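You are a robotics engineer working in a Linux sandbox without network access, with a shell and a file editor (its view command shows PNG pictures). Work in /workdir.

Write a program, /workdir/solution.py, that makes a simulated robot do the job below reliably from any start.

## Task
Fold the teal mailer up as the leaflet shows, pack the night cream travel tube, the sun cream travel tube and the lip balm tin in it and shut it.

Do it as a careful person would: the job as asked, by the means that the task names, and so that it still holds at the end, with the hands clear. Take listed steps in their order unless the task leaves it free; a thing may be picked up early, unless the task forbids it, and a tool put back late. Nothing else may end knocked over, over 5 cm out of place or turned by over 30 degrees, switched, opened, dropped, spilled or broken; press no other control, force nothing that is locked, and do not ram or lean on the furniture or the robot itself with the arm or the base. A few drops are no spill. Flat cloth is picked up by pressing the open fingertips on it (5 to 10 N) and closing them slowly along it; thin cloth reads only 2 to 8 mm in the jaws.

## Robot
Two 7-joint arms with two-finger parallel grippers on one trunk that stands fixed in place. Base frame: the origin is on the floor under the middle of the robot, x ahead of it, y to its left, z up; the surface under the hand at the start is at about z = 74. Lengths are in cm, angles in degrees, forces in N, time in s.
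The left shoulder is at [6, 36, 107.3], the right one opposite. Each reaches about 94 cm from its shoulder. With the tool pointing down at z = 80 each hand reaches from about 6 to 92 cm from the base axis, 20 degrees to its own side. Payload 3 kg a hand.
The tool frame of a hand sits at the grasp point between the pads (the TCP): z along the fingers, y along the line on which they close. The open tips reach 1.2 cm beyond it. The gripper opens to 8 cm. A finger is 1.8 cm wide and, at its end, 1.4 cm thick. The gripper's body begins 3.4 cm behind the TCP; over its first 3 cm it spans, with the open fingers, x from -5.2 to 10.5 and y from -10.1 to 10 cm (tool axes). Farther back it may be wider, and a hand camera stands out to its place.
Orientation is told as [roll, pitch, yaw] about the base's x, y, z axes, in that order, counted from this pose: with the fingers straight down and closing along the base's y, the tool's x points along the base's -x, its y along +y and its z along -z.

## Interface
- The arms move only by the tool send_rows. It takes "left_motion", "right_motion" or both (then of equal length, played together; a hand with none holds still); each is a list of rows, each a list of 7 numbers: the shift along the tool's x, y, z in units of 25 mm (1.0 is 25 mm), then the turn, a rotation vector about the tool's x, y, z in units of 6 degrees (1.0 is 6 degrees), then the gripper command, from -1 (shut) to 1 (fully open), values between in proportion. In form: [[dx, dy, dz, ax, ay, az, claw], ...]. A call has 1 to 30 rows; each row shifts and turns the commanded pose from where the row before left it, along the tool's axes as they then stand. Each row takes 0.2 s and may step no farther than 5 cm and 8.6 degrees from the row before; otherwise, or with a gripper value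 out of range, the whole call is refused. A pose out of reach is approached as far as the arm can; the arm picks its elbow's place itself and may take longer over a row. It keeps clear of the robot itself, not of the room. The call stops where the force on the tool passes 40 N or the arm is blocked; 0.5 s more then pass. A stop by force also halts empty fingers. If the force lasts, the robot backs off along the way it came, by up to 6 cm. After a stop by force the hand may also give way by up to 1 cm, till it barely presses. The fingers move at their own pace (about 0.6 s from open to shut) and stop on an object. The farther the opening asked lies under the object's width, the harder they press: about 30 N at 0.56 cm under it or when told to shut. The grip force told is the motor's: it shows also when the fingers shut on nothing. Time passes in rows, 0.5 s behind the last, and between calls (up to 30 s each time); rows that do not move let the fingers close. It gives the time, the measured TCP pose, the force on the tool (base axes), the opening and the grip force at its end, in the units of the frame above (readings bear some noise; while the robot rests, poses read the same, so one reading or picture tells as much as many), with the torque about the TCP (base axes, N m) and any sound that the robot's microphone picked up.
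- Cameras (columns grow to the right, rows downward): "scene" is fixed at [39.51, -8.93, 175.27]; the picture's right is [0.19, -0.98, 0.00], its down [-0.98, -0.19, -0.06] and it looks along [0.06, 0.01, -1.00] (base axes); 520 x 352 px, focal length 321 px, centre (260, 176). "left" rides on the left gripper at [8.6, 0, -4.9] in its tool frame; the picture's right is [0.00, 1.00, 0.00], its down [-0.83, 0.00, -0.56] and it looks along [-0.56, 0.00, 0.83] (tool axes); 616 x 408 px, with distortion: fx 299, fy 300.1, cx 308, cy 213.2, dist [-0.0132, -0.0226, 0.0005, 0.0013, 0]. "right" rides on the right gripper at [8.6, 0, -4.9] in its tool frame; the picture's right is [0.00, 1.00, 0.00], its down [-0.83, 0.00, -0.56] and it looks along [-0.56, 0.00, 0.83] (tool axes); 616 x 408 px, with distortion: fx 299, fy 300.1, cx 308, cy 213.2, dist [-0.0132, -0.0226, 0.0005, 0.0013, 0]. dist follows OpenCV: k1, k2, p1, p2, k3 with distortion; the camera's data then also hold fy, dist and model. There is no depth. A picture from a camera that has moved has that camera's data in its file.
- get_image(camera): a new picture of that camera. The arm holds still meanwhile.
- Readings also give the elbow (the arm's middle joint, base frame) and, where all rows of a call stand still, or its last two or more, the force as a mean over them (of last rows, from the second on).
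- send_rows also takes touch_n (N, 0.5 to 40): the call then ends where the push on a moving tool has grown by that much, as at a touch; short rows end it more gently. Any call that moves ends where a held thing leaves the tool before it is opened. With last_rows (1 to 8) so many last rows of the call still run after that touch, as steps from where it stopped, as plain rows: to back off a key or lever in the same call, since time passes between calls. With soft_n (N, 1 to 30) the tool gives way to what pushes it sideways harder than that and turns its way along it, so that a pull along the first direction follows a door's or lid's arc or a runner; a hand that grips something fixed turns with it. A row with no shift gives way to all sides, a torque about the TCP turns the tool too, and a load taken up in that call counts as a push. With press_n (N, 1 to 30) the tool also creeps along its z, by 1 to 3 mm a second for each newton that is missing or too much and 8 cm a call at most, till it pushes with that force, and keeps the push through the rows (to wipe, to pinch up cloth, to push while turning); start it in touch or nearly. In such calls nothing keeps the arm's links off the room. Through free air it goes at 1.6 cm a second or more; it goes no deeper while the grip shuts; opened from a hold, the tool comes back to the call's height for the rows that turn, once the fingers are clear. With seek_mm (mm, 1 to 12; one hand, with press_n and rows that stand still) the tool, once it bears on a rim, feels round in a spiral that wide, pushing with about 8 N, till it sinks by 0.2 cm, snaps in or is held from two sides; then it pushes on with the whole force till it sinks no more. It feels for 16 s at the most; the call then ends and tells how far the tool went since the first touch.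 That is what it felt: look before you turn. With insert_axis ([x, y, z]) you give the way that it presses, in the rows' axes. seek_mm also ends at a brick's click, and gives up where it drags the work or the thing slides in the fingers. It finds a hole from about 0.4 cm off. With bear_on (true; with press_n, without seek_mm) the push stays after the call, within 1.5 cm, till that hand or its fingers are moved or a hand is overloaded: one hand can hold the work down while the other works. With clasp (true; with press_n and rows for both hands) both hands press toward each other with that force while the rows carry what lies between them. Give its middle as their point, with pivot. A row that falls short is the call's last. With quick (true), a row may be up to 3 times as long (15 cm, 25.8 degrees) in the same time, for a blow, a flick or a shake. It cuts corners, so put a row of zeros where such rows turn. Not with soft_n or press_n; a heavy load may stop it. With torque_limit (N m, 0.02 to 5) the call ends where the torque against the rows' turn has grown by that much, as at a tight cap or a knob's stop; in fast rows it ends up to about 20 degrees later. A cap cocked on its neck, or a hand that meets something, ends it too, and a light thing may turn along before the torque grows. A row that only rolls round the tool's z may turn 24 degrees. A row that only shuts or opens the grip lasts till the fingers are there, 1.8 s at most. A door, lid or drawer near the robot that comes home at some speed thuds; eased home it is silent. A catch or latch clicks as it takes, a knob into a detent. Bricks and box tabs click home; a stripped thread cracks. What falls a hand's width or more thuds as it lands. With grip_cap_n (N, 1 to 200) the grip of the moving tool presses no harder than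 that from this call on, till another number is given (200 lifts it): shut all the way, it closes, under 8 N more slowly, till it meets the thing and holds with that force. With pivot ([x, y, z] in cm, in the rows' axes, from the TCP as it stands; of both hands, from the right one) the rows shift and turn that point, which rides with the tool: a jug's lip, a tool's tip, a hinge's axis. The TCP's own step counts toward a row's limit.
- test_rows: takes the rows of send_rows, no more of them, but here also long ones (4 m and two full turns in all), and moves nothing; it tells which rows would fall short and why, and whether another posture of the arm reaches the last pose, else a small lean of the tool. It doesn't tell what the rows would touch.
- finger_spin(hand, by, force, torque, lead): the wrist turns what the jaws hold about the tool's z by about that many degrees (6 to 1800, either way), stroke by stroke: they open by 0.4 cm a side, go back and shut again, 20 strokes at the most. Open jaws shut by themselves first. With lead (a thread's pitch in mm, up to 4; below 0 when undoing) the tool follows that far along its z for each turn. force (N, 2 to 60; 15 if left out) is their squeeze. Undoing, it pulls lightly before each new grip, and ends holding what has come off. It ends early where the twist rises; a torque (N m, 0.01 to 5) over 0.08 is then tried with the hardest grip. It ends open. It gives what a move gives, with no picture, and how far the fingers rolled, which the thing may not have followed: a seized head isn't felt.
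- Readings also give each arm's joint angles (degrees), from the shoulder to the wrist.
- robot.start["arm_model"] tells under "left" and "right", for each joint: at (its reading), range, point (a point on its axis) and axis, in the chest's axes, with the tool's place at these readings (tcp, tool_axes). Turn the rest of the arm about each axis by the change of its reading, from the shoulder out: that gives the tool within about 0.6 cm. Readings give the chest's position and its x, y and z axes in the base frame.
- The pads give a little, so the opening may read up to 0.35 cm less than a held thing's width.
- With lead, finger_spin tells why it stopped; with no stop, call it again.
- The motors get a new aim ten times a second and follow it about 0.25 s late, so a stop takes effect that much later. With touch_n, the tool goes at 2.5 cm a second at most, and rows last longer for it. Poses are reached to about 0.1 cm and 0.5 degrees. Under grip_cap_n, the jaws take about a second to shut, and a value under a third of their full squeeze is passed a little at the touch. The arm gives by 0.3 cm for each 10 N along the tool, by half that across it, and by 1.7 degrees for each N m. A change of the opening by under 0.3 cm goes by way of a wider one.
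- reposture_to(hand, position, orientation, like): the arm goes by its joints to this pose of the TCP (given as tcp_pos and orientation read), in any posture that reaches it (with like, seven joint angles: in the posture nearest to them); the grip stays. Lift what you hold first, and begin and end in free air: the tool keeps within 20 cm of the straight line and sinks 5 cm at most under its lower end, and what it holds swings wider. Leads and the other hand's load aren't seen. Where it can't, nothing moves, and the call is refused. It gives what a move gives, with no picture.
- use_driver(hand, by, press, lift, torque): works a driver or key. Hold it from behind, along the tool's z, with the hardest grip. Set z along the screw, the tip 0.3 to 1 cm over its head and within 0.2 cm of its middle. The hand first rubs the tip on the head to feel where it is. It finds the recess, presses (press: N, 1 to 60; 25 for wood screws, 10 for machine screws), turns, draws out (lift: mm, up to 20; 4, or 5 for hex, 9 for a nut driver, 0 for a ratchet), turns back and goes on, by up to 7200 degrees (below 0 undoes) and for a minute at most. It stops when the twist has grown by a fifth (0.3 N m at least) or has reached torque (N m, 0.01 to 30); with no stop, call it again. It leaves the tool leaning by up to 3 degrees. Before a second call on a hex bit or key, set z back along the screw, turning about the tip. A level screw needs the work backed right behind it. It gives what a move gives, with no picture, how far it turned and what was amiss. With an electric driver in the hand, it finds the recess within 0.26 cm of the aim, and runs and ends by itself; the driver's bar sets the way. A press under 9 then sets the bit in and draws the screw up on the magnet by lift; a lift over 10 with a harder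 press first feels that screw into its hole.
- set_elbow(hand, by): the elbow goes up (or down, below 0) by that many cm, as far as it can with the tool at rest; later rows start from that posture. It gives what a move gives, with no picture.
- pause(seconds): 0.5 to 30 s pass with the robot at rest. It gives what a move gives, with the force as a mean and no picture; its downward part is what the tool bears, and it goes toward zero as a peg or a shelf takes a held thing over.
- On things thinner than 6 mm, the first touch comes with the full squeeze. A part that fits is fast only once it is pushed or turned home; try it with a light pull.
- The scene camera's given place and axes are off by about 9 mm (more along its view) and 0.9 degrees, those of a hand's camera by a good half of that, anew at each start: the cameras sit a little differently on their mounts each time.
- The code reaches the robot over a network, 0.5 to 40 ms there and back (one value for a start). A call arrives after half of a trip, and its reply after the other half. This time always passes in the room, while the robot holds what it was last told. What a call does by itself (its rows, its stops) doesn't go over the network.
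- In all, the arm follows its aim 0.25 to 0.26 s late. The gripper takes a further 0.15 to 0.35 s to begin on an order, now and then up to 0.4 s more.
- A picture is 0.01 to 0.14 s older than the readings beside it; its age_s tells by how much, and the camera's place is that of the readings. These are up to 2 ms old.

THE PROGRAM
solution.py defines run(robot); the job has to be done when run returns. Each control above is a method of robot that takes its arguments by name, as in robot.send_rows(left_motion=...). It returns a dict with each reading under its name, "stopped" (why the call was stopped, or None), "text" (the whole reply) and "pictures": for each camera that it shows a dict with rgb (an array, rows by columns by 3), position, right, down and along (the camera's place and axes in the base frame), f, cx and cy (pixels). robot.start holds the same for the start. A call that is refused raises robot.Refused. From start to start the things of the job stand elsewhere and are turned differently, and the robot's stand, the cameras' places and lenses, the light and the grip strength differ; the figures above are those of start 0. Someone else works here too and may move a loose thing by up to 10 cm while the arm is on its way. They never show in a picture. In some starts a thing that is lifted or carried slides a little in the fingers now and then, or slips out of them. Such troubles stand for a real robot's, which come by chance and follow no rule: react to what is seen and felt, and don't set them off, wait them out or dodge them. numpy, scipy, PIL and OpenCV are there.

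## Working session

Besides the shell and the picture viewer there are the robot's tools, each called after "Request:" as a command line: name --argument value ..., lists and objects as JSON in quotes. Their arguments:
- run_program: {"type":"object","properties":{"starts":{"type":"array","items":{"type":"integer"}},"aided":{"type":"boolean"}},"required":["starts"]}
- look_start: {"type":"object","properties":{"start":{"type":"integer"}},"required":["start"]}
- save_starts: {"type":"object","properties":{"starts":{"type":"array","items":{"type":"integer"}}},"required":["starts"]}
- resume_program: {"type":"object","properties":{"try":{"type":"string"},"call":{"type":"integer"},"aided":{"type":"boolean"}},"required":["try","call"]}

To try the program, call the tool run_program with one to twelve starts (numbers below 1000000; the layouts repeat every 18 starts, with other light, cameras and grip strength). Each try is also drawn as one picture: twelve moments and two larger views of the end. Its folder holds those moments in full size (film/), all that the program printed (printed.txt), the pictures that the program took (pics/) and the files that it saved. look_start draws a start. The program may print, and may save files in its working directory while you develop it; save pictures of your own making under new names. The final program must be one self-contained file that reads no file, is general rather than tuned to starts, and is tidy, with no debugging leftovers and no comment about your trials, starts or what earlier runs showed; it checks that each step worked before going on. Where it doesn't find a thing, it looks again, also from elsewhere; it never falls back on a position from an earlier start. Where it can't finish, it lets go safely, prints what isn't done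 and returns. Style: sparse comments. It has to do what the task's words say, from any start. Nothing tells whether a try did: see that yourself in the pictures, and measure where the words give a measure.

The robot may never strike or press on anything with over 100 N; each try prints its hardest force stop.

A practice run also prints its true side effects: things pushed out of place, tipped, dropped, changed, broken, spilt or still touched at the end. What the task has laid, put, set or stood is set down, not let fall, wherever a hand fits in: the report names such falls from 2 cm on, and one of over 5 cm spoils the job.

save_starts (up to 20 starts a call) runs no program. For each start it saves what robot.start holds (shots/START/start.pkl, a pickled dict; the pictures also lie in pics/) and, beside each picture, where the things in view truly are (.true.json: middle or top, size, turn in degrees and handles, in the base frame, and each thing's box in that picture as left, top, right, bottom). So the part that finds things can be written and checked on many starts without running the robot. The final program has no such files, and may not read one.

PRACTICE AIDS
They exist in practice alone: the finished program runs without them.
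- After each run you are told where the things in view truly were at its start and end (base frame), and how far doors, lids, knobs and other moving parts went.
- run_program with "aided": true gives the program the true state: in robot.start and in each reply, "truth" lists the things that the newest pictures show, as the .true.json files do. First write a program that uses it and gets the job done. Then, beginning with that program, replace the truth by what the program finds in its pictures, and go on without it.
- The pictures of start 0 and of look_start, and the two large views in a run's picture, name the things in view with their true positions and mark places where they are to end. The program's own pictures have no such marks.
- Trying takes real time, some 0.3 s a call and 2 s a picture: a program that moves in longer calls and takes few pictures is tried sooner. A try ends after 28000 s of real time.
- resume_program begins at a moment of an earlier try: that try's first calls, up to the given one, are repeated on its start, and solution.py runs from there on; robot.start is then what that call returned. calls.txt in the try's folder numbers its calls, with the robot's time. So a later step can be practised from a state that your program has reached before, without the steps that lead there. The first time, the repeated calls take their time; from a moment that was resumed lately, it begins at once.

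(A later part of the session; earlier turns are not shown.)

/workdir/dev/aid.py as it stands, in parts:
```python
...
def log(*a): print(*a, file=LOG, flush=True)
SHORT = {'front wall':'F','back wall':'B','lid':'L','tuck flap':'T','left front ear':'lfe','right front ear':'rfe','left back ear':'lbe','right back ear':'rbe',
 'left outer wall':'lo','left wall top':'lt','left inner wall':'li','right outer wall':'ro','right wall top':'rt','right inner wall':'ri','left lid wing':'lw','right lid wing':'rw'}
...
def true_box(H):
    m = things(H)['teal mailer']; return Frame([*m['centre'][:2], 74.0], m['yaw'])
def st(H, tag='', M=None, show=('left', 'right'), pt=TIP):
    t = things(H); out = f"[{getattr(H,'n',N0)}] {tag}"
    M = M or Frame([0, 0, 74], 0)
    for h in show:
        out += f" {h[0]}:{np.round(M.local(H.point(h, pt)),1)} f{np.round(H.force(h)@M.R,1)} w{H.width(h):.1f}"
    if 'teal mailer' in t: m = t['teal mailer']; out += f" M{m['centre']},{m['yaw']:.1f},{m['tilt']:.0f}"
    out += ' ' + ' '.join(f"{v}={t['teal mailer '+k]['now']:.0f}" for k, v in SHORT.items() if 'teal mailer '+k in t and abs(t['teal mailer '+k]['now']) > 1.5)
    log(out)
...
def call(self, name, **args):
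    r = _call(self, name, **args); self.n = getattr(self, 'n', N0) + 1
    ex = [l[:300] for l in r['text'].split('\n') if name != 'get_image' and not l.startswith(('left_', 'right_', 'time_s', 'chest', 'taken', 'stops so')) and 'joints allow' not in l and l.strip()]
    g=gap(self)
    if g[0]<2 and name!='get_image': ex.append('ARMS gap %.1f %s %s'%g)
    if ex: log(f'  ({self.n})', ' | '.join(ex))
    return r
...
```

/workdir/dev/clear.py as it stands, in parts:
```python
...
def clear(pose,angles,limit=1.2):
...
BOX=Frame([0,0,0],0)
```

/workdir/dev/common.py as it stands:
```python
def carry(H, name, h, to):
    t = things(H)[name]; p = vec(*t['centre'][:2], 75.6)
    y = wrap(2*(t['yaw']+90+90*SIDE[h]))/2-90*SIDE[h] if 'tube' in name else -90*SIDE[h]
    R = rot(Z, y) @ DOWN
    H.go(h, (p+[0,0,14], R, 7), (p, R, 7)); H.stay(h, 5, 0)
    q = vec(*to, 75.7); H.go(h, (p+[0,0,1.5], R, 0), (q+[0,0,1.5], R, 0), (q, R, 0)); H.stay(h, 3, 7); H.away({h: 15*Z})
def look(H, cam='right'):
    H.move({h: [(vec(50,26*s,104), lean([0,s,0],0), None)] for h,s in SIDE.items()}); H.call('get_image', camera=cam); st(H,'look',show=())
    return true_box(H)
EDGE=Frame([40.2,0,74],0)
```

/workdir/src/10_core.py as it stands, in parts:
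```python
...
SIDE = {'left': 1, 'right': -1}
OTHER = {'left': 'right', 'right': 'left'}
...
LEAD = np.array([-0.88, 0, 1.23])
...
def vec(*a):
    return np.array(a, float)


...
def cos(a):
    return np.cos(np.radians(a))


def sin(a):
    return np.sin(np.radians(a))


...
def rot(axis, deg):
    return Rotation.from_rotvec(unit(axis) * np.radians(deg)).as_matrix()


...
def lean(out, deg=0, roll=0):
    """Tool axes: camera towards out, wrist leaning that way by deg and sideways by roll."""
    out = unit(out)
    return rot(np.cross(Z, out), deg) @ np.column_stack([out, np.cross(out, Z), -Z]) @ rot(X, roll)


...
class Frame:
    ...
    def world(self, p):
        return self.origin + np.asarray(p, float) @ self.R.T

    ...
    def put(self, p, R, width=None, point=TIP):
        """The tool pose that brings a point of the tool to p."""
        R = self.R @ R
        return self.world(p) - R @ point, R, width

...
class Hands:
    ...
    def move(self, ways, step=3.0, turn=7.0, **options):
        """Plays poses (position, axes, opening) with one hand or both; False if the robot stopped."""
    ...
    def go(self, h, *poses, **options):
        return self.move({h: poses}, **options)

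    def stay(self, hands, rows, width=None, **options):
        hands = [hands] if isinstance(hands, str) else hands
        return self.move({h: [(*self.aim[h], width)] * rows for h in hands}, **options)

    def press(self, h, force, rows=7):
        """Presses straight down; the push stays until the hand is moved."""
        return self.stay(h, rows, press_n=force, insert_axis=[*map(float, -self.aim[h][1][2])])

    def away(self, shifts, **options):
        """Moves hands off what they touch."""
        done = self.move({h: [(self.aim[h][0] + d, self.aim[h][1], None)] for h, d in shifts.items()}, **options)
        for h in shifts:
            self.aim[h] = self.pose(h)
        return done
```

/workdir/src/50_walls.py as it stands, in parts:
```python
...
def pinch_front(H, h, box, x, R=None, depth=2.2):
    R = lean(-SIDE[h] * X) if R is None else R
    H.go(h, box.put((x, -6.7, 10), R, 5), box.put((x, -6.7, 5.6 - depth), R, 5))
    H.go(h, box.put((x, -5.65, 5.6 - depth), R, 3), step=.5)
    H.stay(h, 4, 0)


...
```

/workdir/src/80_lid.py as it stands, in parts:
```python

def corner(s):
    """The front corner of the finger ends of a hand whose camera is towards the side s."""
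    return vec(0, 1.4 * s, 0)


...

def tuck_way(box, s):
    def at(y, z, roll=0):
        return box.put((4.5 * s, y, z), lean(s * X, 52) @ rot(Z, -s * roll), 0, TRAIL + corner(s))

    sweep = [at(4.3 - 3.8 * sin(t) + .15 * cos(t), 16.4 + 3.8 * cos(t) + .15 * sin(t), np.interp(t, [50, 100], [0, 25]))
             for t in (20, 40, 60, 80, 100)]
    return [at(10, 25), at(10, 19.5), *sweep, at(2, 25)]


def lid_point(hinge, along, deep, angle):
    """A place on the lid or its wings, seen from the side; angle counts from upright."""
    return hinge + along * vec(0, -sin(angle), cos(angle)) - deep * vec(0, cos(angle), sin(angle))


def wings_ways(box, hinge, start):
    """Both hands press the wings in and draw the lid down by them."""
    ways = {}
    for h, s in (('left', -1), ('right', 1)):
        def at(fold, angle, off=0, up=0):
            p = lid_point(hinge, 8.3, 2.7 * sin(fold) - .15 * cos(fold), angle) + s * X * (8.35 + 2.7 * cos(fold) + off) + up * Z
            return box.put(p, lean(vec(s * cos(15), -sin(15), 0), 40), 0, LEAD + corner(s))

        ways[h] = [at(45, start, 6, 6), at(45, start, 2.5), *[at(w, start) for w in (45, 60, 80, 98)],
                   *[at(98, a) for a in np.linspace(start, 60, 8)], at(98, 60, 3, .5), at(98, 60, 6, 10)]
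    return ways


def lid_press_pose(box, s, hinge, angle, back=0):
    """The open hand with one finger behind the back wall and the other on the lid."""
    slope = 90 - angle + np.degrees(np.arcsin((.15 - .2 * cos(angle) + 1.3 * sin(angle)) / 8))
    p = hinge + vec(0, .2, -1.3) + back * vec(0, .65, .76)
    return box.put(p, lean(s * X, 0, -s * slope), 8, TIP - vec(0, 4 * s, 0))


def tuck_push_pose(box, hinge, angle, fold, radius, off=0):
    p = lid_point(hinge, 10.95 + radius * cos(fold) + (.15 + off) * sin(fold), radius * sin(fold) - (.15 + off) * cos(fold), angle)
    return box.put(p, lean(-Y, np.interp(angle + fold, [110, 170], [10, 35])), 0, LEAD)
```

View /workdir/pics/m.png

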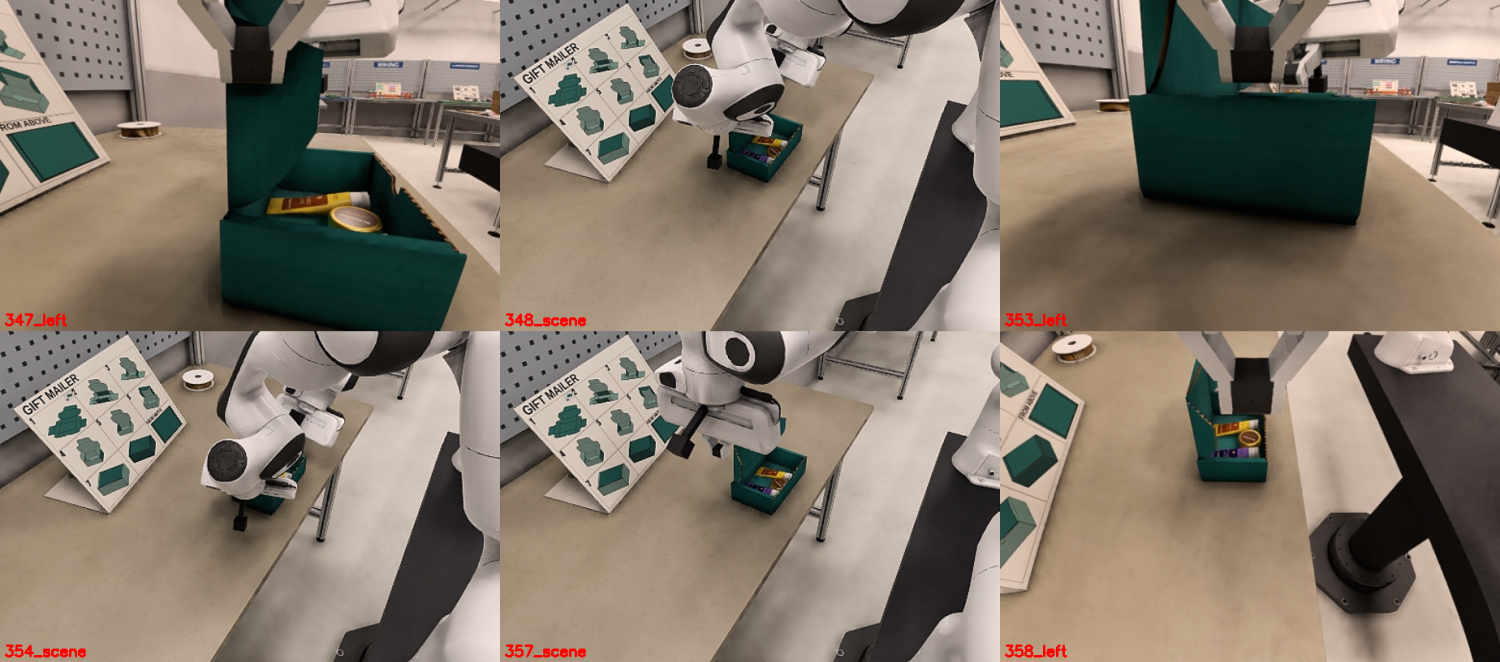

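```bash
cd /workdir
python3 - <<'EOF'
p='/workdir/src/80_lid.py'; s=open(p).read()
a=s.index('def tuck_way'); b=s.index('def lid_point'); s=s[:a]+s[b:]
a=s.index('def wings_ways'); b=s.index('def lid_press_pose')
s=s[:a]+'''def crease_tuck(H, h, box, hinge, lid):
    """Grips the tuck and turns it about its crease while pressing the box to the table."""
    s, top = -SIDE[h], lid_point(hinge, 10.95, 0, lid)
    R = lean(s * X, 32)
    H.go(h, *[box.put(top + vec(4.5 * s, 0, 1.7) - back * R[:, 2], R, 5) for back in (9, 0)])
    H.stay(h, 4, 0)
    H.press(h, 6, 5)
    st(H, 'tuck', box, [h])  #DBG
    crease = H.aim[h][1].T @ (box.world(top) - H.aim[h][0])
    for deg in (20, 20, 22, 22, -22, -22):
        p, R = H.aim[h]
        turned = rot(box.R @ X, deg) @ R
        H.go(h, (p + (R - turned) @ crease, turned, 0), turn=5, press_n=6, insert_axis=[*map(float, -R[2])])
        st(H, 'tuck', box, [h])  #DBG
    H.away({h: .2 * Z})
    H.stay(h, 3, 4)
    H.away({h: -9 * H.aim[h][1][:, 2]})


def straddle_pose(box, s, hinge, angle, x, behind, along):
    """One finger behind the lid, the other on the wing."""
    R = rot(X, angle * .8) @ lean(s * X, 60)
    return box.put(lid_point(hinge, along, -.15 - behind, angle) + s * x * X, R, 3.4, LEAD - vec(0, 1.7 * s, 0))


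def straddle_way(box, s, hinge, start):
    folding = [(18, 2.6, 14), (13.5, 2.6, 8.2), (10.6, 2.25, 8.2), (10, 1.8, 8.2), (8.9, 1.2, 8.2), (8.3, .6, 8.2), (7.4, .15, 8.2), (6.2, 0, 8.2)]
    lowering = np.interp(np.arange(9), [0, 1, 8], [7.8, 7.6, 7.2])
    return ([straddle_pose(box, s, hinge, start, *p) for p in folding],
            [straddle_pose(box, s, hinge, a, 6.2, 0, r) for a, r in zip(np.linspace(start, 50, 9), lowering)],
            [straddle_pose(box, s, hinge, 50, x, .3, r) for x, r in ((9.5, 7.5), (13, 8.5), (17, 14))])


'''+s[b:]
open(p,'w').write(s)
EOF
cat > /tmp/c.py <<'EOF'
exec(open('/workdir/dev/clear.py').read())
base={'front':90,'back':90,**{(k,s):a for s in(1,-1) for k,a in(('front ear',90),('back ear',90),('outer',90),('top',86),('inner',93),('wing',50))}}
hinge=vec(0,5.65,5.65); top=lid_point(hinge,10.95,0,0)
R=lean(X,32); g=BOX.put(top+vec(4.5,0,1.7),R,.3)
for t in (0,40,60,84):
    T=rot(X,t); print('tuck',t,clear((top+T@(g[0]-top),T@g[1],.3),{**base,'tuck':t},1.5))
a,b,c=straddle_way(BOX,1,hinge,0)
for p,w in zip(a,(50,50,50,60,80,90,105,123)): print('fold',w,clear(p,{**base,'tuck':42,('wing',1):w}))
for p,l in zip(b[::2],np.linspace(0,50,5)): print('carry',l,clear(p,{**base,'tuck':42,('wing',1):123,('wing',-1):123,'lid':l},2))
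for p in c: print('leave',clear(p,{**base,'tuck':42,('wing',1):88,('wing',-1):123,'lid':50},2))
for l in (50,58,72,90): print('press',l,clear(lid_press_pose(BOX,1,hinge,l),{**base,'tuck':42 if l<60 else 100,('wing',1):88,('wing',-1):88,'lid':l},2), lid_press_pose(BOX,1,hinge,l)[0])
EOF
python3 /tmp/c.py
```

```text
tuck 0 f+1/tuck:-2.4 f-1/tuck:-2.4 body/tuck:0.9 f+1/lid:1.2 f-1/lid:1.2
tuck 40 f+1/tuck:-2.4 f-1/tuck:-2.4 body/tuck:0.9 f+1/lid:1.1 f-1/lid:1.2
tuck 60 f+1/tuck:-2.4 f-1/tuck:-2.4 body/tuck:0.9 f+1/lid:1.1 f-1/lid:1.1
tuck 84 f+1/tuck:-2.4 f-1/tuck:-2.4 body/tuck:0.9 f+1/lid:1.1 f-1/lid:1.1 body/top+1:1.1 body/inner+1:1.2 body/outer+1:1.2 body/wing+1:1.4
fold 50 
fold 50 
fold 50 f+1/wing+1:0.1
fold 60 f+1/wing+1:-0.9
fold 80 f+1/wing+1:-1.0
fold 90 f+1/wing+1:-1.2 f-1/lid:0.6 f-1/wing+1:0.8
fold 105 f+1/wing+1:-1.2 f-1/lid:0.1 f-1/wing+1:0.3
fold 123 f-1/lid:-2.0 f+1/wing+1:-0.8 f-1/wing+1:0.1
carry 0.0 f-1/lid:-2.0 f+1/wing+1:-0.8 f-1/wing+1:0.1 body/lid:1.3 body/tuck:1.3 blk/tuck:1.4 body/wing+1:1.5 f-1/tuck:1.9
carry 12.5 f-1/lid:-2.0 f+1/wing+1:-0.8 f-1/wing+1:-0.0 body/lid:1.2 blk/tuck:1.3 body/tuck:1.3 body/wing+1:1.4
carry 25.0 f-1/lid:-2.0 f+1/wing+1:-0.8 f-1/wing+1:-0.1 body/lid:1.1 blk/tuck:1.3 body/tuck:1.3 body/wing+1:1.4
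carry 37.5 f-1/lid:-2.0 f+1/wing+1:-0.8 f-1/wing+1:-0.1 body/lid:1.1 blk/tuck:1.3 body/wing+1:1.3 body/tuck:1.3
carry 50.0 f-1/lid:-2.0 f+1/wing+1:-0.8 f-1/wing+1:-0.2 f+1/top+1:0.9 f+1/inner+1:0.9 body/lid:1.1 f+1/outer+1:1.2 body/wing+1:1.3 blk/tuck:1.3 f+1/front ear+1:1.3 body/tuck:1.3 body/outer+1:1.7 body/table:1.8 body/top+1:1.9 blk/lid:2.0
leave f+1/wing+1:1.0 f-1/wing+1:1.2 f+1/outer+1:1.3 f+1/top+1:1.3 f-1/lid:1.3 f+1/front ear+1:1.7 f+1/inner+1:1.8
leave 
leave 
press 50 f+1/lid:-4.0 f-1/back:-1.3 f-1/lid:1.1 [0.  4.  8.1]
press 58 f+1/lid:-3.9 f-1/back:-1.3 f-1/lid:1.0 [0.  3.6 7.9]
press 72 f+1/lid:-3.7 f-1/back:-1.3 f-1/lid:0.8 [0.  2.9 7.3]
press 90 f+1/lid:-3.3 f-1/back:-1.3 f-1/lid:0.4 f+1/tuck:1.8 [0.  2.1 6.3]
```

```bash
cd /workdir; sed -i 's/p = hinge + vec(0, .2, -1.3) + back/p = hinge + vec(2 * s, .2, -1.3) + back/' src/80_lid.py
cat >> dev/common.py <<'EOF'
def see(H,tag='seen',*cams):
    for c in cams: H.call('get_image',camera=c)
    H.call('get_image',camera='scene'); st(H,tag,show=())
EOF
sed -i "s/| cut/| sed -E \"\${Q:+s, [lr]([fb]e|[oti])=[0-9]+,,g}\" | cut/" dev/l
cat > dev/t.py <<'EOF'
N0=285
def run(robot):
    H = Hands(robot); box=true_box(H); hinge=vec(0,5.65,5.65)
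    crease_tuck(H,'right',box,hinge,0); box=look(H,'scene')
    ways={h:straddle_way(box,-SIDE[h],hinge,0) for h in SIDE}
    for i,j in ((0,2),(2,6),(6,8)):
        H.move({h:w[0][i:j] for h,w in ways.items()},step=1 if i else 3); st(H,'fold',box)
    for i,j in ((0,3),(3,5),(5,7),(7,9)):
        H.move({h:w[1][i:j] for h,w in ways.items()},step=1); st(H,'carry',box)
    see(H,'seen','left')
    H.go('right',*ways['right'][2]); see(H,'right off','right'); box=true_box(H)
    H.go('right',lid_press_pose(box,1,hinge,50,9),lid_press_pose(box,1,hinge,50,2)); H.go('right',lid_press_pose(box,1,hinge,52),step=1); st(H,'press',box)
    H.go('left',*ways['left'][2]); see(H,'left off','left')
    H.go('right',lid_press_pose(box,1,hinge,58),step=1); st(H,'press',box)
    H.go('left',box.put((0,-16,18),lean(-Y,10),0),tuck_push_pose(box,hinge,58,40,3.5,2)); st(H,'near',box)
    for f,r in ((50,3.5),(65,3.5),(80,3.5),(95,3.3),(108,3.2)):
        H.go('left',tuck_push_pose(box,hinge,58,f,r),step=1); st(H,'push',box)
    see(H,'seen','left')
    for l,f,r in ((63,108,3),(68,106,2.6),(72,104,2.2)):
        H.move({'left':[tuck_push_pose(box,hinge,l,f,r)],'right':[lid_press_pose(box,1,hinge,l)]},step=1); st(H,'down',box)
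    H.away({'left':box.R@vec(0,-5,3)}); see(H,'seen','left')
    for l in (80,86,91):
        H.go('right',lid_press_pose(box,1,hinge,l),step=.5,turn=3); st(H,'shut',box)
    H.go('right',lid_press_pose(box,1,hinge,91,6)); look(H,'left'); H.call('pause',seconds=3); see(H)
EOF
dev/b
```

```text
(no output)
```

Request:
resume_program --try "046_start1" --call 285 --aided true

```text
start 1: the program ran to its end; ended at 573 s after 54 calls; force stops 0; side effects: none; picture: runs/047_start1/film.png
truly, at the start (base frame, cm): teal mailer middle [56.3, -0.6, 74.1], turned -65.0 degrees; night cream travel tube middle [54.1, 43.3, 74.8], turned -71.0 degrees; teal mailer inside top [56.7, -0.5, 74.3], turned -65.0 degrees; sun cream travel tube middle [52.2, -22.8, 74.8], turned -128.0 degrees; lip balm tin middle [74.7, -15.5, 74.9], turned -20.0 degrees; teal mailer right inner wall middle [64.1, -17.1, 74.1], turned to 0.0 degrees (shut 90.0, open 0.0); teal mailer right front ear middle [53.8, -14.6, 74.1], turned to -0.0 degrees (shut 90.0, open 0.0); teal mailer left inner wall middle [48.5, 15.8, 74.1], turned to 0.0 degrees (shut 90.0, open 0.0); teal mailer right wall top middle [62.8, -14.4, 74.1], turned to 0.0 degrees (shut 90.0, open 0.0); teal mailer right outer wall middle [61.5, -11.6, 74.1], turned to -0.0 degrees (shut 90.0, open 0.0); teal mailer left wall top middle [49.8, 13.1, 74.1], turned to 0.0 degrees (shut 90.0, open 0.0); teal mailer left outer wall middle [51.1, 10.3, 74.1], turned to -0.0 degrees (shut 90.0, open 0.0); teal mailer left back ear middle [58.9, 13.3, 74.1], turned to 0.0 degrees (shut 90.0, open 0.0); teal mailer right back ear middle [68.7, -7.4, 74.1], turned to 0.0 degrees (shut 90.0, open 0.0);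 teal mailer left front ear middle [43.9, 6.2, 74.1], turned to -0.0 degrees (shut 90.0, open 0.0); teal mailer front wall middle [48.8, -4.2, 74.1], turned to 0.0 degrees (shut 90.0, open 0.0)
truly, at the end (base frame, cm): teal mailer middle [48.5, -4.4, 74.1], turned -110.0 degrees; night cream travel tube middle [49.8, 0.0, 75.1], turned -108.0 degrees; teal mailer inside top [48.9, -4.5, 74.3], turned -110.0 degrees; sun cream travel tube middle [46.9, -8.4, 75.1], turned -109.0 degrees; lip balm tin middle [45.6, -3.1, 75.2], turned -42.0 degrees; teal mailer right lid wing middle [47.8, -13.2, 84.7], turned to 79.8 degrees (shut 90.0, open 0.0); teal mailer tuck flap middle [50.3, -5.0, 92.5], turned to 15.5 degrees (shut 90.0, open 0.0); teal mailer lid middle [52.5, -5.8, 85.0], turned to 11.3 degrees (shut 90.0, open 0.0); teal mailer right wall top middle [45.5, -12.9, 79.7], turned to 86.1 degrees (shut 90.0, open 0.0); teal mailer left lid wing middle [54.1, 3.5, 84.8], turned to 56.7 degrees (shut 90.0, open 0.0); teal mailer right outer wall middle [45.3, -13.2, 76.9], turned to 89.5 degrees (shut 90.0, open 0.0); teal mailer right inner wall middle [45.6, -12.5, 77.0], turned to 93.2 degrees (shut 90.0, open 0.0); teal mailer left wall top middle [51.5, 4.1, 79.7], turned to 84.6 degrees (shut 90.0, open 0.0); teal mailer back wall middle [53.7, -6.3, 76.9], turned to 91.4 degrees (shut 90.0, open 0.0); teal mailer left outer wall middle [51.6, 4.4, 76.9], turned to 89.5 degrees (shut 90.0, open 0.0); teal mailer left inner wall middle [51.4, 3.8, 77.0], turned to 94.6 degrees (shut 90.0, open 0.0)
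truly, parts that move: teal mailer right inner wall turns from 90 (shut) to 0 (open) degrees: 0 at the start, 0 to 93.2 on the way, 93.2 at the end; teal mailer right front ear turns from 90 (shut) to 0 (open) degrees: -0 at the start, -0 to 89.5 on the way, 89.5 at the end; teal mailer left inner wall turns from 90 (shut) to 0 (open) degrees: 0 at the start, 0 to 96.2 on the way, 94.6 at the end; teal mailer right wall top turns from 90 (shut) to 0 (open) degrees: 0 at the start, 0 to 86.1 on the way, 86.1 at the end; teal mailer right outer wall turns from 90 (shut) to 0 (open) degrees: -0 at the start, -0 to 90.4 on the way, 89.5 at the end; teal mailer left wall top turns from 90 (shut) to 0 (open) degrees: 0 at the start, 0 to 84.6 on the way, 84.6 at the end; teal mailer left outer wall turns from 90 (shut) to 0 (open) degrees: -0 at the start, -0 to 89.5 on the way, 89.5 at the end; teal mailer left back ear turns from 90 (shut) to 0 (open) degrees: 0 at the start, 0 to 89.5 on the way, 89.5 at the end
```

```bash
cd /workdir; Q=1 dev/l; dev/m -12: 1600
```

```text
/workdir/runs/047_start1/ last call: 339 573.1 s get_image
[288] tuck r:[4.6 5.6 18.2] f[-1.4 0.4 5.2] w0.3 M[53.5, 0.2, 74.2],-91.0,0 B=90 T=2 lw=46 rw=47
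[289] tuck r:[4.6 4.9 18.1] f[-0.9 -0. 5. ] w0.3 M[53.5, 0.1, 74.2],-91.0,0 F=90 B=90 T=21 lw=46 rw=47
[290] tuck r:[4.6 4.4 17.8] f[1.1 -1.3 2.2] w0.3 M[54.2, 0.1, 74.2],-91.0,0 F=90 B=90 L=3 T=36 lw=46 rw=47
 (291) right hand out of reach, approached as far as the arm can: row 1 (row 1: joint 6 at its end (1 is at the shoulder); short by 0.1 cm and 2.0 degrees)
[291] tuck r:[4.5 4.3 17.8] f[-0.9 -1.1 3.8] w0.3 M[54.3, 0.2, 74.2],-91.0,0 F=90 B=90 L=4 T=38 lw=46 rw=47
 (292) right hand out of reach, approached as far as the arm can: row 1 (row 1: joint 6 at its end (1 is at the shoulder); short by 0.2 cm and 4.0 degrees)
[292] tuck r:[4.5 4.3 17.8] f[-0.1 0.3 3.3] w0.3 M[54.3, 0.2, 74.2],-91.0,0 F=90 B=90 L=4 T=38 lw=46 rw=47
[293] tuck r:[4.5 4.8 18.1] f[-2. 0.4 8.2] w0.3 M[54.4, 0.3, 74.2],-91.0,0 F=90 B=90 L=4 T=17 lw=46 rw=47
[294] tuck r:[4.5 5.5 18.2] f[-2.3 0.5 7.4] w0.3 M[54.4, 0.3, 74.1],-91.0,0 F=90 B=90 L=4 T=-5 lw=46 rw=47
[299] look M[54.3, 0.2, 74.1],-91.0,0 T=8 lw=46 rw=47
[300] fold l:[-14.1 6.9 13.1] f[0.2 0.3 0.4] w3.4 r:[14.3 6.7 13.1] f[0.3 -0.7 0.4] w3.4 M[54.3, 0.2, 74.1],-91.0,0 lw=46 rw=47
[301] fold l:[-8.9 4.7 13. ] f[-1.4 -0.4 -0.7] w3.4 r:[9. 4.6 13. ] f[0.9 0.1 -1. ] w3.4 M[53.7, 0.1, 74.2],-91.0,0 T=8 lw=86 rw=88
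[302] fold l:[-6.7 4.1 13.1] f[-3.4 -0.2 0.7] w3.4 r:[6.8 3.9 13. ] f[2.5 -0.8 0.7] w3.4 M[53.6, -1.1, 74.1],-88.0,0 T=8 lw=112 rw=135
[303] carry l:[-6.7 2.7 12. ] f[-1.6 0.1 0.4] w3.4 r:[6.9 2.5 11.9] f[1.9 0.8 0. ] w3.4 M[53.3, -1.4, 74.2],-91.0,0 L=7 T=9 lw=99 rw=137
[304] carry l:[-6.7 1.5 11.1] f[-1.8 1.1 0.9] w3.4 r:[6.9 1.2 11.1] f[2. -0.3 0.3] w3.4 M[52.8, -1.2, 74.1],-92.0,0 L=12 T=10 lw=102 rw=138
[305] carry l:[-6.7 0.3 10. ] f[-0.8 0.2 1.1] w3.4 r:[6.9 0.1 10. ] f[0.4 1.4 2.4] w3.4 M[52.3, -1.4, 74.1],-92.0,0 L=21 lw=99 rw=138
[306] carry l:[-6.8 -0.4 8.7] f[-1.8 1.3 -0.4] w3.4 r:[6.9 -0.7 8.7] f[1.5 -0.2 1.3] w3.5 M[52.0, -1.5, 74.2],-95.0,1 L=31 lw=94 rw=136
[308] seen M[52.0, -1.5, 74.2],-95.0,1 F=90 B=91 L=31 T=11 lw=94 rw=136
[311] right off M[48.5, -13.3, 76.7],-111.0,17 F=90 B=91 L=9 T=11 lw=58 rw=136
[313] press l:[-20.9 -2.2 8.7] f[0.4 0.3 0.4] w3.4 r:[2.3 3. 7.2] f[0.7 1.6 1.3] w8.0 M[51.3, -6.5, 74.1],-93.0,0 F=90 B=91 L=17 T=16 lw=57 rw=86
[316] left off M[51.2, -6.4, 74.1],-94.0,0 F=90 B=91 L=14 T=16 lw=57 rw=86
[317] press l:[-29.1 -10.6 13.2] f[0.4 0.3 -0.7] w3.4 r:[2.3 2.8 6.9] f[0.4 0.7 -0.1] w8.0 M[50.8, -6.0, 74.1],-96.0,0 F=90 B=91 L=15 T=16 lw=57 rw=85
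[318] near l:[-0.1 -8.2 12.9] f[0. -0.6 0.3] w0.0 r:[2.3 2.8 6.9] f[0.5 -0.4 -0.3] w8.0 M[50.7, -5.9, 74.1],-97.0,0 F=90 B=91 L=13 T=16 lw=57 rw=83
[319] push l:[-0.1 -7.7 10.4] f[-0.2 0.5 -0.4] w0.0 r:[2.3 2.8 6.9] f[-0.5 -0.8 -0.1] w8.0 M[50.7, -5.9, 74.1],-97.0,0 F=90 B=91 L=13 T=16 lw=57 rw=82
[320] push l:[-0. -7.5 9.5] f[-0.3 -0.7 0.2] w0.0 r:[2.3 2.8 6.9] f[-0. 0.9 0.3] w8.0 M[50.7, -5.9, 74.1],-97.0,0 F=90 B=91 L=13 T=16 lw=57 rw=82
[321] push l:[-0. -6.8 8.6] f[0. 0.2 -0.4] w0.0 r:[2.3 2.8 6.9] f[0.1 0.9 -0.4] w8.0 M[50.7, -5.9, 74.1],-97.0,0 F=90 B=91 L=13 T=16 lw=57 rw=82
[322] push l:[-0.1 -6. 8.2] f[1.1 0.5 -0.1] w0.0 r:[2.3 2.8 6.9] f[0. 0.2 0.5] w8.0 M[50.7, -5.8, 74.1],-97.0,0 F=90 B=91 L=13 T=16 lw=57 rw=82
[323] push l:[-0.1 -5.2 7.8] f[-0. 0.1 -0.8] w0.0 r:[2.3 2.8 6.9] f[-0. 0.4 -0.9] w8.0 M[50.7, -5.8, 74.1],-97.0,0 F=90 B=91 L=12 T=16 lw=57 rw=82
[325] seen M[50.7, -5.8, 74.1],-97.0,0 F=90 B=91 L=12 T=16 rw=82
[326] down l:[0. -5.4 7. ] f[0. 1.8 0.8] w0.0 r:[2.3 2.4 6.7] f[-0. 0.1 0.3] w8.0 M[50.4, -5.5, 74.1],-99.0,0 F=90 B=91 L=13 T=16 rw=83
[327] down l:[-0.1 -5.6 6.6] f[-0. 1.2 0.1] w0.0 r:[2.3 2.3 6.4] f[0.3 0. -0.3] w8.0 M[50.1, -5.2, 74.1],-100.0,0 F=90 B=91 L=14 T=16 rw=82
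 (328) ARMS gap 1.8 blk body
[328] down l:[-0.1 -5.8 6.3] f[-0.2 0.2 1.2] w0.0 r:[2.3 2.2 6.2] f[0.2 0.9 0.6] w8.0 M[49.9, -5.1, 74.1],-101.0,0 F=90 B=91 L=15 T=16 rw=84
[331] seen M[49.7, -5.1, 74.1],-102.0,0 F=90 B=91 L=13 T=16 lw=57 rw=85
[332] shut l:[-0. -10.9 9.1] f[-0.3 -0.8 -0.9] w0.0 r:[2.2 1.9 5.7] f[0.6 -0.2 0. ] w8.0 M[49.3, -4.8, 74.1],-105.0,0 F=90 B=91 L=15 T=16 lw=57 rw=87
[333] shut l:[-0. -10.9 9.1] f[0.1 0.6 -0.3] w0.0 r:[2.3 1.8 5.3] f[1.3 0.6 0.4] w8.0 M[48.9, -4.6, 74.1],-107.0,0 F=90 B=91 L=15 T=16 lw=57 rw=86
[334] shut l:[-0. -10.9 9.1] f[0.1 0.3 0.2] w0.0 r:[2.3 1.9 4.8] f[0.6 -0.3 -0.2] w8.0 M[48.5, -4.4, 74.1],-110.0,0 F=90 B=91 L=14 T=16 lw=57 rw=84
[337] look M[48.5, -4.4, 74.1],-110.0,0 F=90 B=91 L=11 T=16 lw=57 rw=80
[339] seen M[48.5, -4.4, 74.1],-110.0,0 F=90 B=91 L=11 T=16 lw=57 rw=80
```

View /workdir/pics/m.png

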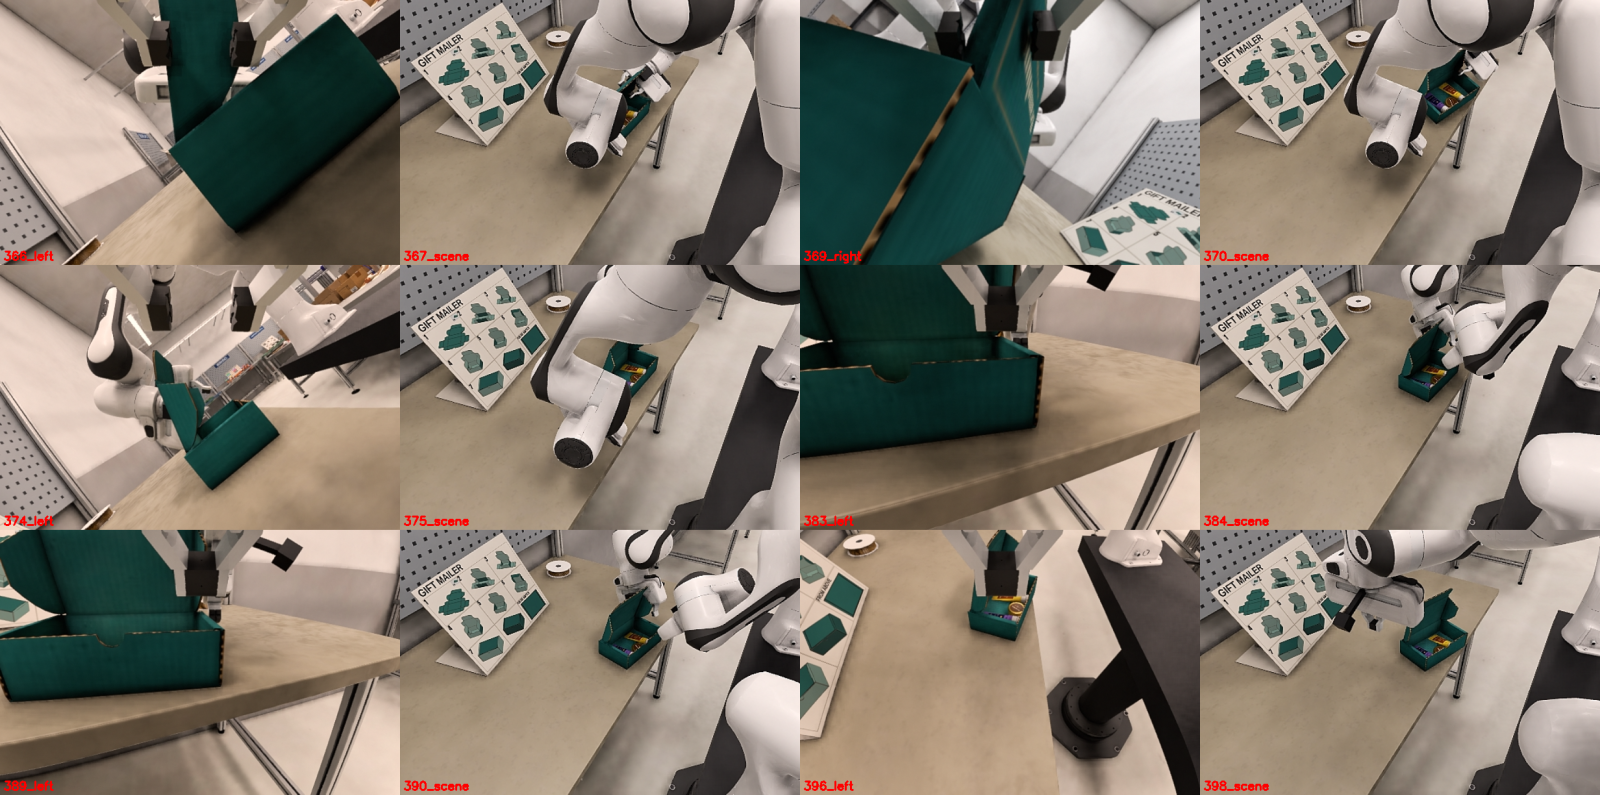

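```bash
cd /workdir
python3 - <<'EOF'
p='/workdir/src/80_lid.py'; s=open(p).read()
a=s.index('def corner'); b=s.index('def lid_point'); s=s[:a]+s[b:]
a=s.index('def crease_tuck'); b=s.index('def lid_press_pose')
s=s[:a]+'''def wing_pose(box, s, x, y, width, z=12.4):
    """The hand reaches in from the side; the point is the end of the pad that is nearer the front."""
    return box.put((s * x, y, z), lean(s * X, 72), width, LEAD + vec(0, width / 2 * s, 0))


def wing_way(box, s):
    sweep = [(8.2 + 3.6 * cos(w) + .15 * sin(w), 6.9 - 3.6 * sin(w) + .15 * cos(w)) for w in (0, 20, 40, 60, 80)]
    return [wing_pose(box, s, 18, 10, 3.4, 18)] + [wing_pose(box, s, x, y, 3.4) for x, y in
                                                   [(15, 10, ), (11.8, 10), *sweep, (8.3, 2.8), (7.4, 2.5), (5.4, 2.5)]]


def fold_wing(H, h, box, gap, rows):
    s = -SIDE[h]
    way = wing_way(box, s)
    H.go(h, *way[:3])
    H.go(h, *way[3:], step=1.2)
    st(H, 'swept', box)  #DBG
    H.go(h, wing_pose(box, s, 5.4, 3.9, 2.2), step=.4)
    H.go(h, wing_pose(box, s, 5.4, 5.65 - gap / 2, gap), step=.4)
    H.stay(h, rows)
    st(H, 'pinched', box)  #DBG
    H.go(h, wing_pose(box, s, 5.4, 3.2, 3.4), step=.4)
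    H.go(h, *[wing_pose(box, s, x, 2.8, 3.4) for x in (6, 13)], wing_pose(box, s, 18, 2.8, 3.4, 18), step=1.5)


def tuck_pose(box, s, hinge, lid, fold, width, back=0):
    """The hand that grips the tuck by its corner."""
    turn, R = rot(X, lid + fold), lean(s * X, 62)
    return box.put(lid_point(hinge, 10.95, 0, lid) + turn @ (vec(5 * s, 0, 2) - back * R[:, 2]), turn @ R, width)


'''+s[b:]
s=s.replace("p = hinge + vec(2 * s, .2, -1.3) + back","p = hinge + vec(s, .2, -1.3) + back").replace("lean(s * X, 0, -s * slope), 8","rot(X, -slope) @ lean(s * X, 12), 8")
open(p,'w').write(s)
EOF
cat > /tmp/c.py <<'EOF'
exec(open('/workdir/dev/clear.py').read())
base={'front':90,'back':90,**{(k,s):a for s in(1,-1) for k,a in(('front ear',90),('back ear',90),('outer',90),('top',86),('inner',93),('wing',92))}}
hinge=vec(0,5.65,5.65)
for p,w in zip(wing_way(BOX,1),(0,0,0,0,20,40,60,80,90,105,135)): print('fold',w,clear(p,{**base,('wing',1):w}))
print('hold',clear(BOX.put((-1,-5.65,2.8),lean(-X,15),.3),{**base,('wing',1):175},2.5))
for l,t in ((0,0),(0,40),(0,80),(15,65),(30,50),(45,42),(58,40)): print('tuck',l,t,clear(tuck_pose(BOX,1,hinge,l,t,.3),{**base,'tuck':t,'lid':l},2))
for b in (0,3,6,10): print('leave',clear(tuck_pose(BOX,1,hinge,58,40,4,b),{**base,'tuck':40,'lid':58},2))
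for l in (50,58,72,90): print('press',l,clear(lid_press_pose(BOX,-1,hinge,l),{**base,'tuck':42 if l<60 else 100,'lid':l},2), lid_press_pose(BOX,-1,hinge,l)[0])
EOF
python3 /tmp/c.py
```

```text
fold 0 
fold 0 
fold 0 
fold 0 f+1/wing+1:-0.9
fold 20 f+1/wing+1:-0.9
fold 40 f+1/wing+1:-0.9
fold 60 f+1/wing+1:-0.9
fold 80 f+1/wing+1:-1.3
fold 90 f+1/wing+1:-1.6 f-1/lid:0.4 f-1/wing+1:0.5
fold 105 f+1/wing+1:-1.3 f-1/lid:0.1 f-1/wing+1:0.2
fold 135 f+1/wing+1:0.1 f-1/lid:0.1 f-1/wing+1:0.1 body/wing+1:0.8 body/lid:0.9
hold f+1/front:-2.4 f-1/front:-2.4 cam/top-1:0.1 cam/outer-1:0.2 cam/front:0.4 cam/inner-1:0.4 cam/front ear-1:0.5 body/front:0.8 body/wing-1:0.9 body/lid:1.0 body/back:1.2 f+1/base:2.3 f-1/base:2.3 wrist/wing-1:2.3 body/tuck:2.3
tuck 0 0 f+1/tuck:-2.4 f-1/tuck:-2.4 f+1/lid:1.2 f-1/lid:1.2 body/tuck:1.6
tuck 0 40 f+1/tuck:-2.4 f-1/tuck:-2.4 f+1/lid:1.1 f-1/lid:1.1 body/tuck:1.6
tuck 0 80 f+1/tuck:-2.4 f-1/tuck:-2.4 f+1/wing+1:0.2 body/wing+1:0.9 f+1/lid:1.1 f-1/lid:1.1 body/top+1:1.3 body/outer+1:1.4 body/tuck:1.6 body/inner+1:1.6 body/back ear+1:2.0 f-1/wing+1:2.0
tuck 15 65 f+1/tuck:-2.4 f-1/tuck:-2.4 body/top+1:1.0 f+1/wing+1:1.0 f+1/lid:1.1 body/outer+1:1.1 f-1/lid:1.1 body/inner+1:1.3 body/wing+1:1.3 body/front ear+1:1.4 body/tuck:1.6 body/front:1.7
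tuck 30 50 f+1/tuck:-2.4 f-1/tuck:-2.4 body/top+1:0.0 body/outer+1:0.0 body/front:0.2 body/front ear+1:0.4 body/inner+1:0.5 f+1/lid:1.1 f-1/lid:1.1 body/tuck:1.6 f+1/wing+1:1.8 body/wing+1:1.8
tuck 45 42 f+1/tuck:-2.4 f-1/tuck:-2.4 body/outer+1:0.1 body/top+1:0.4 body/front ear+1:0.4 body/front:0.5 body/inner+1:0.9 f+1/lid:1.1 f-1/lid:1.1 body/tuck:1.6
tuck 58 40 f+1/tuck:-2.4 f-1/tuck:-2.4 body/outer+1:-0.2 body/table:-0.1 body/front ear+1:0.3 body/front:0.4 body/top+1:0.6 body/base:0.6 body/inner+1:0.9 f+1/lid:1.1 f-1/lid:1.1 body/tuck:1.6
leave body/outer+1:-0.2 body/table:-0.1 body/front ear+1:0.3 body/front:0.4 body/top+1:0.6 body/base:0.6 body/inner+1:0.9 f+1/outer+1:1.0 f+1/front:1.1 f+1/top+1:1.1 f+1/front ear+1:1.3 f+1/inner+1:1.3 body/tuck:1.6 f+1/wing+1:1.6 f-1/tuck:1.8 f+1/tuck:1.9
leave body/table:-0.2 f-1/tuck:1.8 f+1/tuck:1.9 f+1/top+1:1.9 f+1/wing+1:2.0
leave body/table:-0.4
leave body/table:-0.7
press 50 f-1/lid:-4.0 f+1/back:-1.6 f+1/lid:1.1 [-1.3  4.   8.1]
press 58 f-1/lid:-3.9 f+1/back:-1.4 f+1/lid:1.0 [-1.3  3.6  7.9]
press 72 f-1/lid:-3.7 f+1/back:-1.5 f+1/lid:0.8 [-1.3  2.9  7.3]
press 90 f-1/lid:-3.3 f+1/back:-1.5 f+1/lid:0.4 f-1/tuck:1.7 [-1.3  2.1  6.3]
```

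```bash
cd /workdir; sed -i 's/lean(s \* X, 62)/lean(s * X, 68)/; s/vec(5 \* s, 0, 2) - back/vec(5.6 * s, 0, 2.1) - back/' src/80_lid.py
cat >> /tmp/c.py <<'EOF'
print()
for l,t in ((0,0),(0,78),(15,60),(30,42),(50,28)): print('tuck',l,t,clear(tuck_pose(BOX,1,hinge,l,t,.3),{**base,'tuck':t,'lid':l},2))
EOF
python3 /tmp/c.py | tail -5
cat > dev/t.py <<'EOF'
N0=245
def run(robot):
    H = Hands(robot); box=true_box(H); hinge=vec(0,5.65,5.65)
    for h,gap,rows in (('left',0,4),('right',1.2,20)):
        o=OTHER[h]
        pinch_front(H,o,box,-.5*SIDE[o],lean(-SIDE[o]*X,6),depth=2.8); H.press(o,10,6); st(H,'hold',box,[o])
        fold_wing(H,h,box,gap,rows); see(H,'out',h)
        H.go(h,(vec(50,26*SIDE[h],104), lean([0,SIDE[h],0],0), 8))
        H.away({o:.3*Z}); H.stay(o,3,3); H.away({o:10*Z}); box=look(H,'scene'); see(H,'seen','left')
    h,s='right',1
    H.go(h,tuck_pose(box,s,hinge,0,0,5,9),tuck_pose(box,s,hinge,0,0,5)); H.stay(h,4,0); H.press(h,5,5); st(H,'tuck',box,[h])
    for l,t in ((0,26),(0,52),(2,76),(10,55),(20,42),(30,36),(40,32),(50,28)):
        H.go(h,tuck_pose(box,s,hinge,l,t,0),step=1,turn=5); st(H,'tuck',box,[h])
    see(H,'carried','left'); box=true_box(H)
    o='left'
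    H.go(o,lid_press_pose(box,-s,hinge,50,9),lid_press_pose(box,-s,hinge,50,2)); H.go(o,lid_press_pose(box,-s,hinge,52),step=1); st(H,'press',box)
    H.stay(h,3,4); H.away({h:-9*H.aim[h][1][:,2]+1*Z}); see(H,'off',h)
    H.go(o,lid_press_pose(box,-s,hinge,58),step=1); st(H,'press',box)
    H.go(h,box.put((14,-14,20),lean(X,10),0),box.put((0,-14,18),lean(-Y,10),0),tuck_push_pose(box,hinge,58,35,3.5,2)); st(H,'near',box)
    for f,r in ((50,3.5),(65,3.5),(80,3.5),(95,3.3),(108,3.2)):
        H.go(h,tuck_push_pose(box,hinge,58,f,r),step=1); st(H,'push',box)
    see(H,'seen',h)
    for l,f,r in ((63,108,3),(68,106,2.6),(72,104,2.2)):
        H.move({h:[tuck_push_pose(box,hinge,l,f,r)],o:[lid_press_pose(box,-s,hinge,l)]},step=1); st(H,'down',box)
    H.away({h:box.R@vec(0,-5,3)}); see(H,'seen',h)
    for l in (80,86,91):
        H.go(o,lid_press_pose(box,-s,hinge,l),step=.5,turn=3); st(H,'shut',box)
    H.go(o,lid_press_pose(box,-s,hinge,91,6)); look(H,'left'); H.call('pause',seconds=3); see(H)
EOF
dev/b
```

```text
tuck 0 0 f+1/tuck:-2.3 f-1/tuck:-2.3 f+1/lid:1.3 f-1/lid:1.3
tuck 0 78 f+1/tuck:-2.3 f-1/tuck:-2.3 f+1/wing+1:0.2 f+1/lid:1.1 f-1/lid:1.1 body/wing+1:1.6 body/top+1:1.7 body/outer+1:1.8 f-1/wing+1:1.8
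tuck 15 60 f+1/tuck:-2.3 f-1/tuck:-2.3 f+1/wing+1:1.1 f+1/lid:1.1 f-1/lid:1.2 body/top+1:1.6 body/outer+1:1.7 body/wing+1:2.0
tuck 30 42 f+1/tuck:-2.3 f-1/tuck:-2.3 body/outer+1:1.0 body/top+1:1.1 f+1/lid:1.2 f-1/lid:1.2 body/front:1.4 body/front ear+1:1.5 body/inner+1:1.7 f+1/wing+1:1.8
tuck 50 28 f+1/tuck:-2.3 f-1/tuck:-2.3 f+1/lid:1.2 f-1/lid:1.2 body/outer+1:1.2 body/top+1:1.5 body/front ear+1:1.6 body/front:1.7
```

Request:
resume_program --try "044_start1" --call 245 --aided true

```text
start 1: the program ran to its end; ended at 566 s after 85 calls; force stops 0; side effects: none; picture: runs/048_start1/film.png
truly, at the start (base frame, cm): teal mailer middle [56.3, -0.6, 74.1], turned -65.0 degrees; night cream travel tube middle [54.1, 43.3, 74.8], turned -71.0 degrees; teal mailer inside top [56.7, -0.5, 74.3], turned -65.0 degrees; sun cream travel tube middle [52.2, -22.8, 74.8], turned -128.0 degrees; lip balm tin middle [74.7, -15.5, 74.9], turned -20.0 degrees; teal mailer right inner wall middle [64.1, -17.1, 74.1], turned to 0.0 degrees (shut 90.0, open 0.0); teal mailer right front ear middle [53.8, -14.6, 74.1], turned to -0.0 degrees (shut 90.0, open 0.0); teal mailer left inner wall middle [48.5, 15.8, 74.1], turned to 0.0 degrees (shut 90.0, open 0.0); teal mailer right wall top middle [62.8, -14.4, 74.1], turned to 0.0 degrees (shut 90.0, open 0.0); teal mailer right outer wall middle [61.5, -11.6, 74.1], turned to -0.0 degrees (shut 90.0, open 0.0); teal mailer left wall top middle [49.8, 13.1, 74.1], turned to 0.0 degrees (shut 90.0, open 0.0); teal mailer left outer wall middle [51.1, 10.3, 74.1], turned to -0.0 degrees (shut 90.0, open 0.0); teal mailer left back ear middle [58.9, 13.3, 74.1], turned to 0.0 degrees (shut 90.0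, open 0.0); teal mailer right back ear middle [68.7, -7.4, 74.1], turned to 0.0 degrees (shut 90.0, open 0.0); teal mailer left front ear middle [43.9, 6.2, 74.1], turned to -0.0 degrees (shut 90.0, open 0.0); teal mailer front wall middle [48.8, -4.2, 74.1], turned to 0.0 degrees (shut 90.0, open 0.0)
truly, at the end (base frame, cm): teal mailer middle [55.6, 0.2, 74.1], turned -89.0 degrees; night cream travel tube middle [56.0, 4.4, 75.1], turned -89.0 degrees; sun cream travel tube middle [56.1, -3.7, 75.1], turned -88.0 degrees; lip balm tin middle [53.1, 0.1, 75.2], turned -23.0 degrees; teal mailer left lid wing middle [55.5, 8.2, 81.8], turned to 95.7 degrees (shut 90.0, open 0.0); teal mailer right lid wing middle [55.7, -7.8, 81.8], turned to 94.5 degrees (shut 90.0, open 0.0); teal mailer left wall top middle [55.5, 9.2, 79.7], turned to 83.1 degrees (shut 90.0, open 0.0); teal mailer right wall top middle [55.7, -8.8, 79.7], turned to 86.1 degrees (shut 90.0, open 0.0); teal mailer tuck flap middle [50.5, 0.1, 86.8], turned to 42.4 degrees (shut 90.0, open 0.0); teal mailer right front ear middle [52.3, -8.9, 77.0], turned to 89.4 degrees (shut 90.0, open 0.0); teal mailer left outer wall middle [55.5, 9.6, 76.9], turned to 89.5 degrees (shut 90.0, open 0.0); teal mailer right outer wall middle [55.7, -9.2, 76.9], turned to 89.5 degrees (shut 90.0, open 0.0); teal mailer right inner wall middle [55.7, -8.4, 77.0], turned to 93.1 degrees (shut 90.0, open 0.0); teal mailer lid middle [57.0, 0.2, 83.3], turned to 47.3 degrees (shut 90.0, open 0.0); teal mailer front wall middle [49.7, 0.1, 76.9], turned to 83.9 degrees (shut 90.0, open 0.0)
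truly, parts that move: teal mailer right inner wall turns from 90 (shut) to 0 (open) degrees: 0 at the start, 0 to 93.1 on the way, 93.1 at the end; teal mailer right front ear turns from 90 (shut) to 0 (open) degrees: -0 at the start, -0 to 89.5 on the way, 89.4 at the end; teal mailer left inner wall turns from 90 (shut) to 0 (open) degrees: 0 at the start, 0 to 96.1 on the way, 96.1 at the end; teal mailer right wall top turns from 90 (shut) to 0 (open) degrees: 0 at the start, 0 to 86.1 on the way, 86.1 at the end; teal mailer right outer wall turns from 90 (shut) to 0 (open) degrees: -0 at the start, -0 to 89.5 on the way, 89.5 at the end; teal mailer left wall top turns from 90 (shut) to 0 (open) degrees: 0 at the start, 0 to 83.2 on the way, 83.1 at the end; teal mailer left outer wall turns from 90 (shut) to 0 (open) degrees: -0 at the start, -0 to 89.5 on the way, 89.5 at the end; teal mailer left back ear turns from 90 (shut) to 0 (open) degrees: 0 at the start, 0 to 89.5 on the way, 89.5 at the end
```

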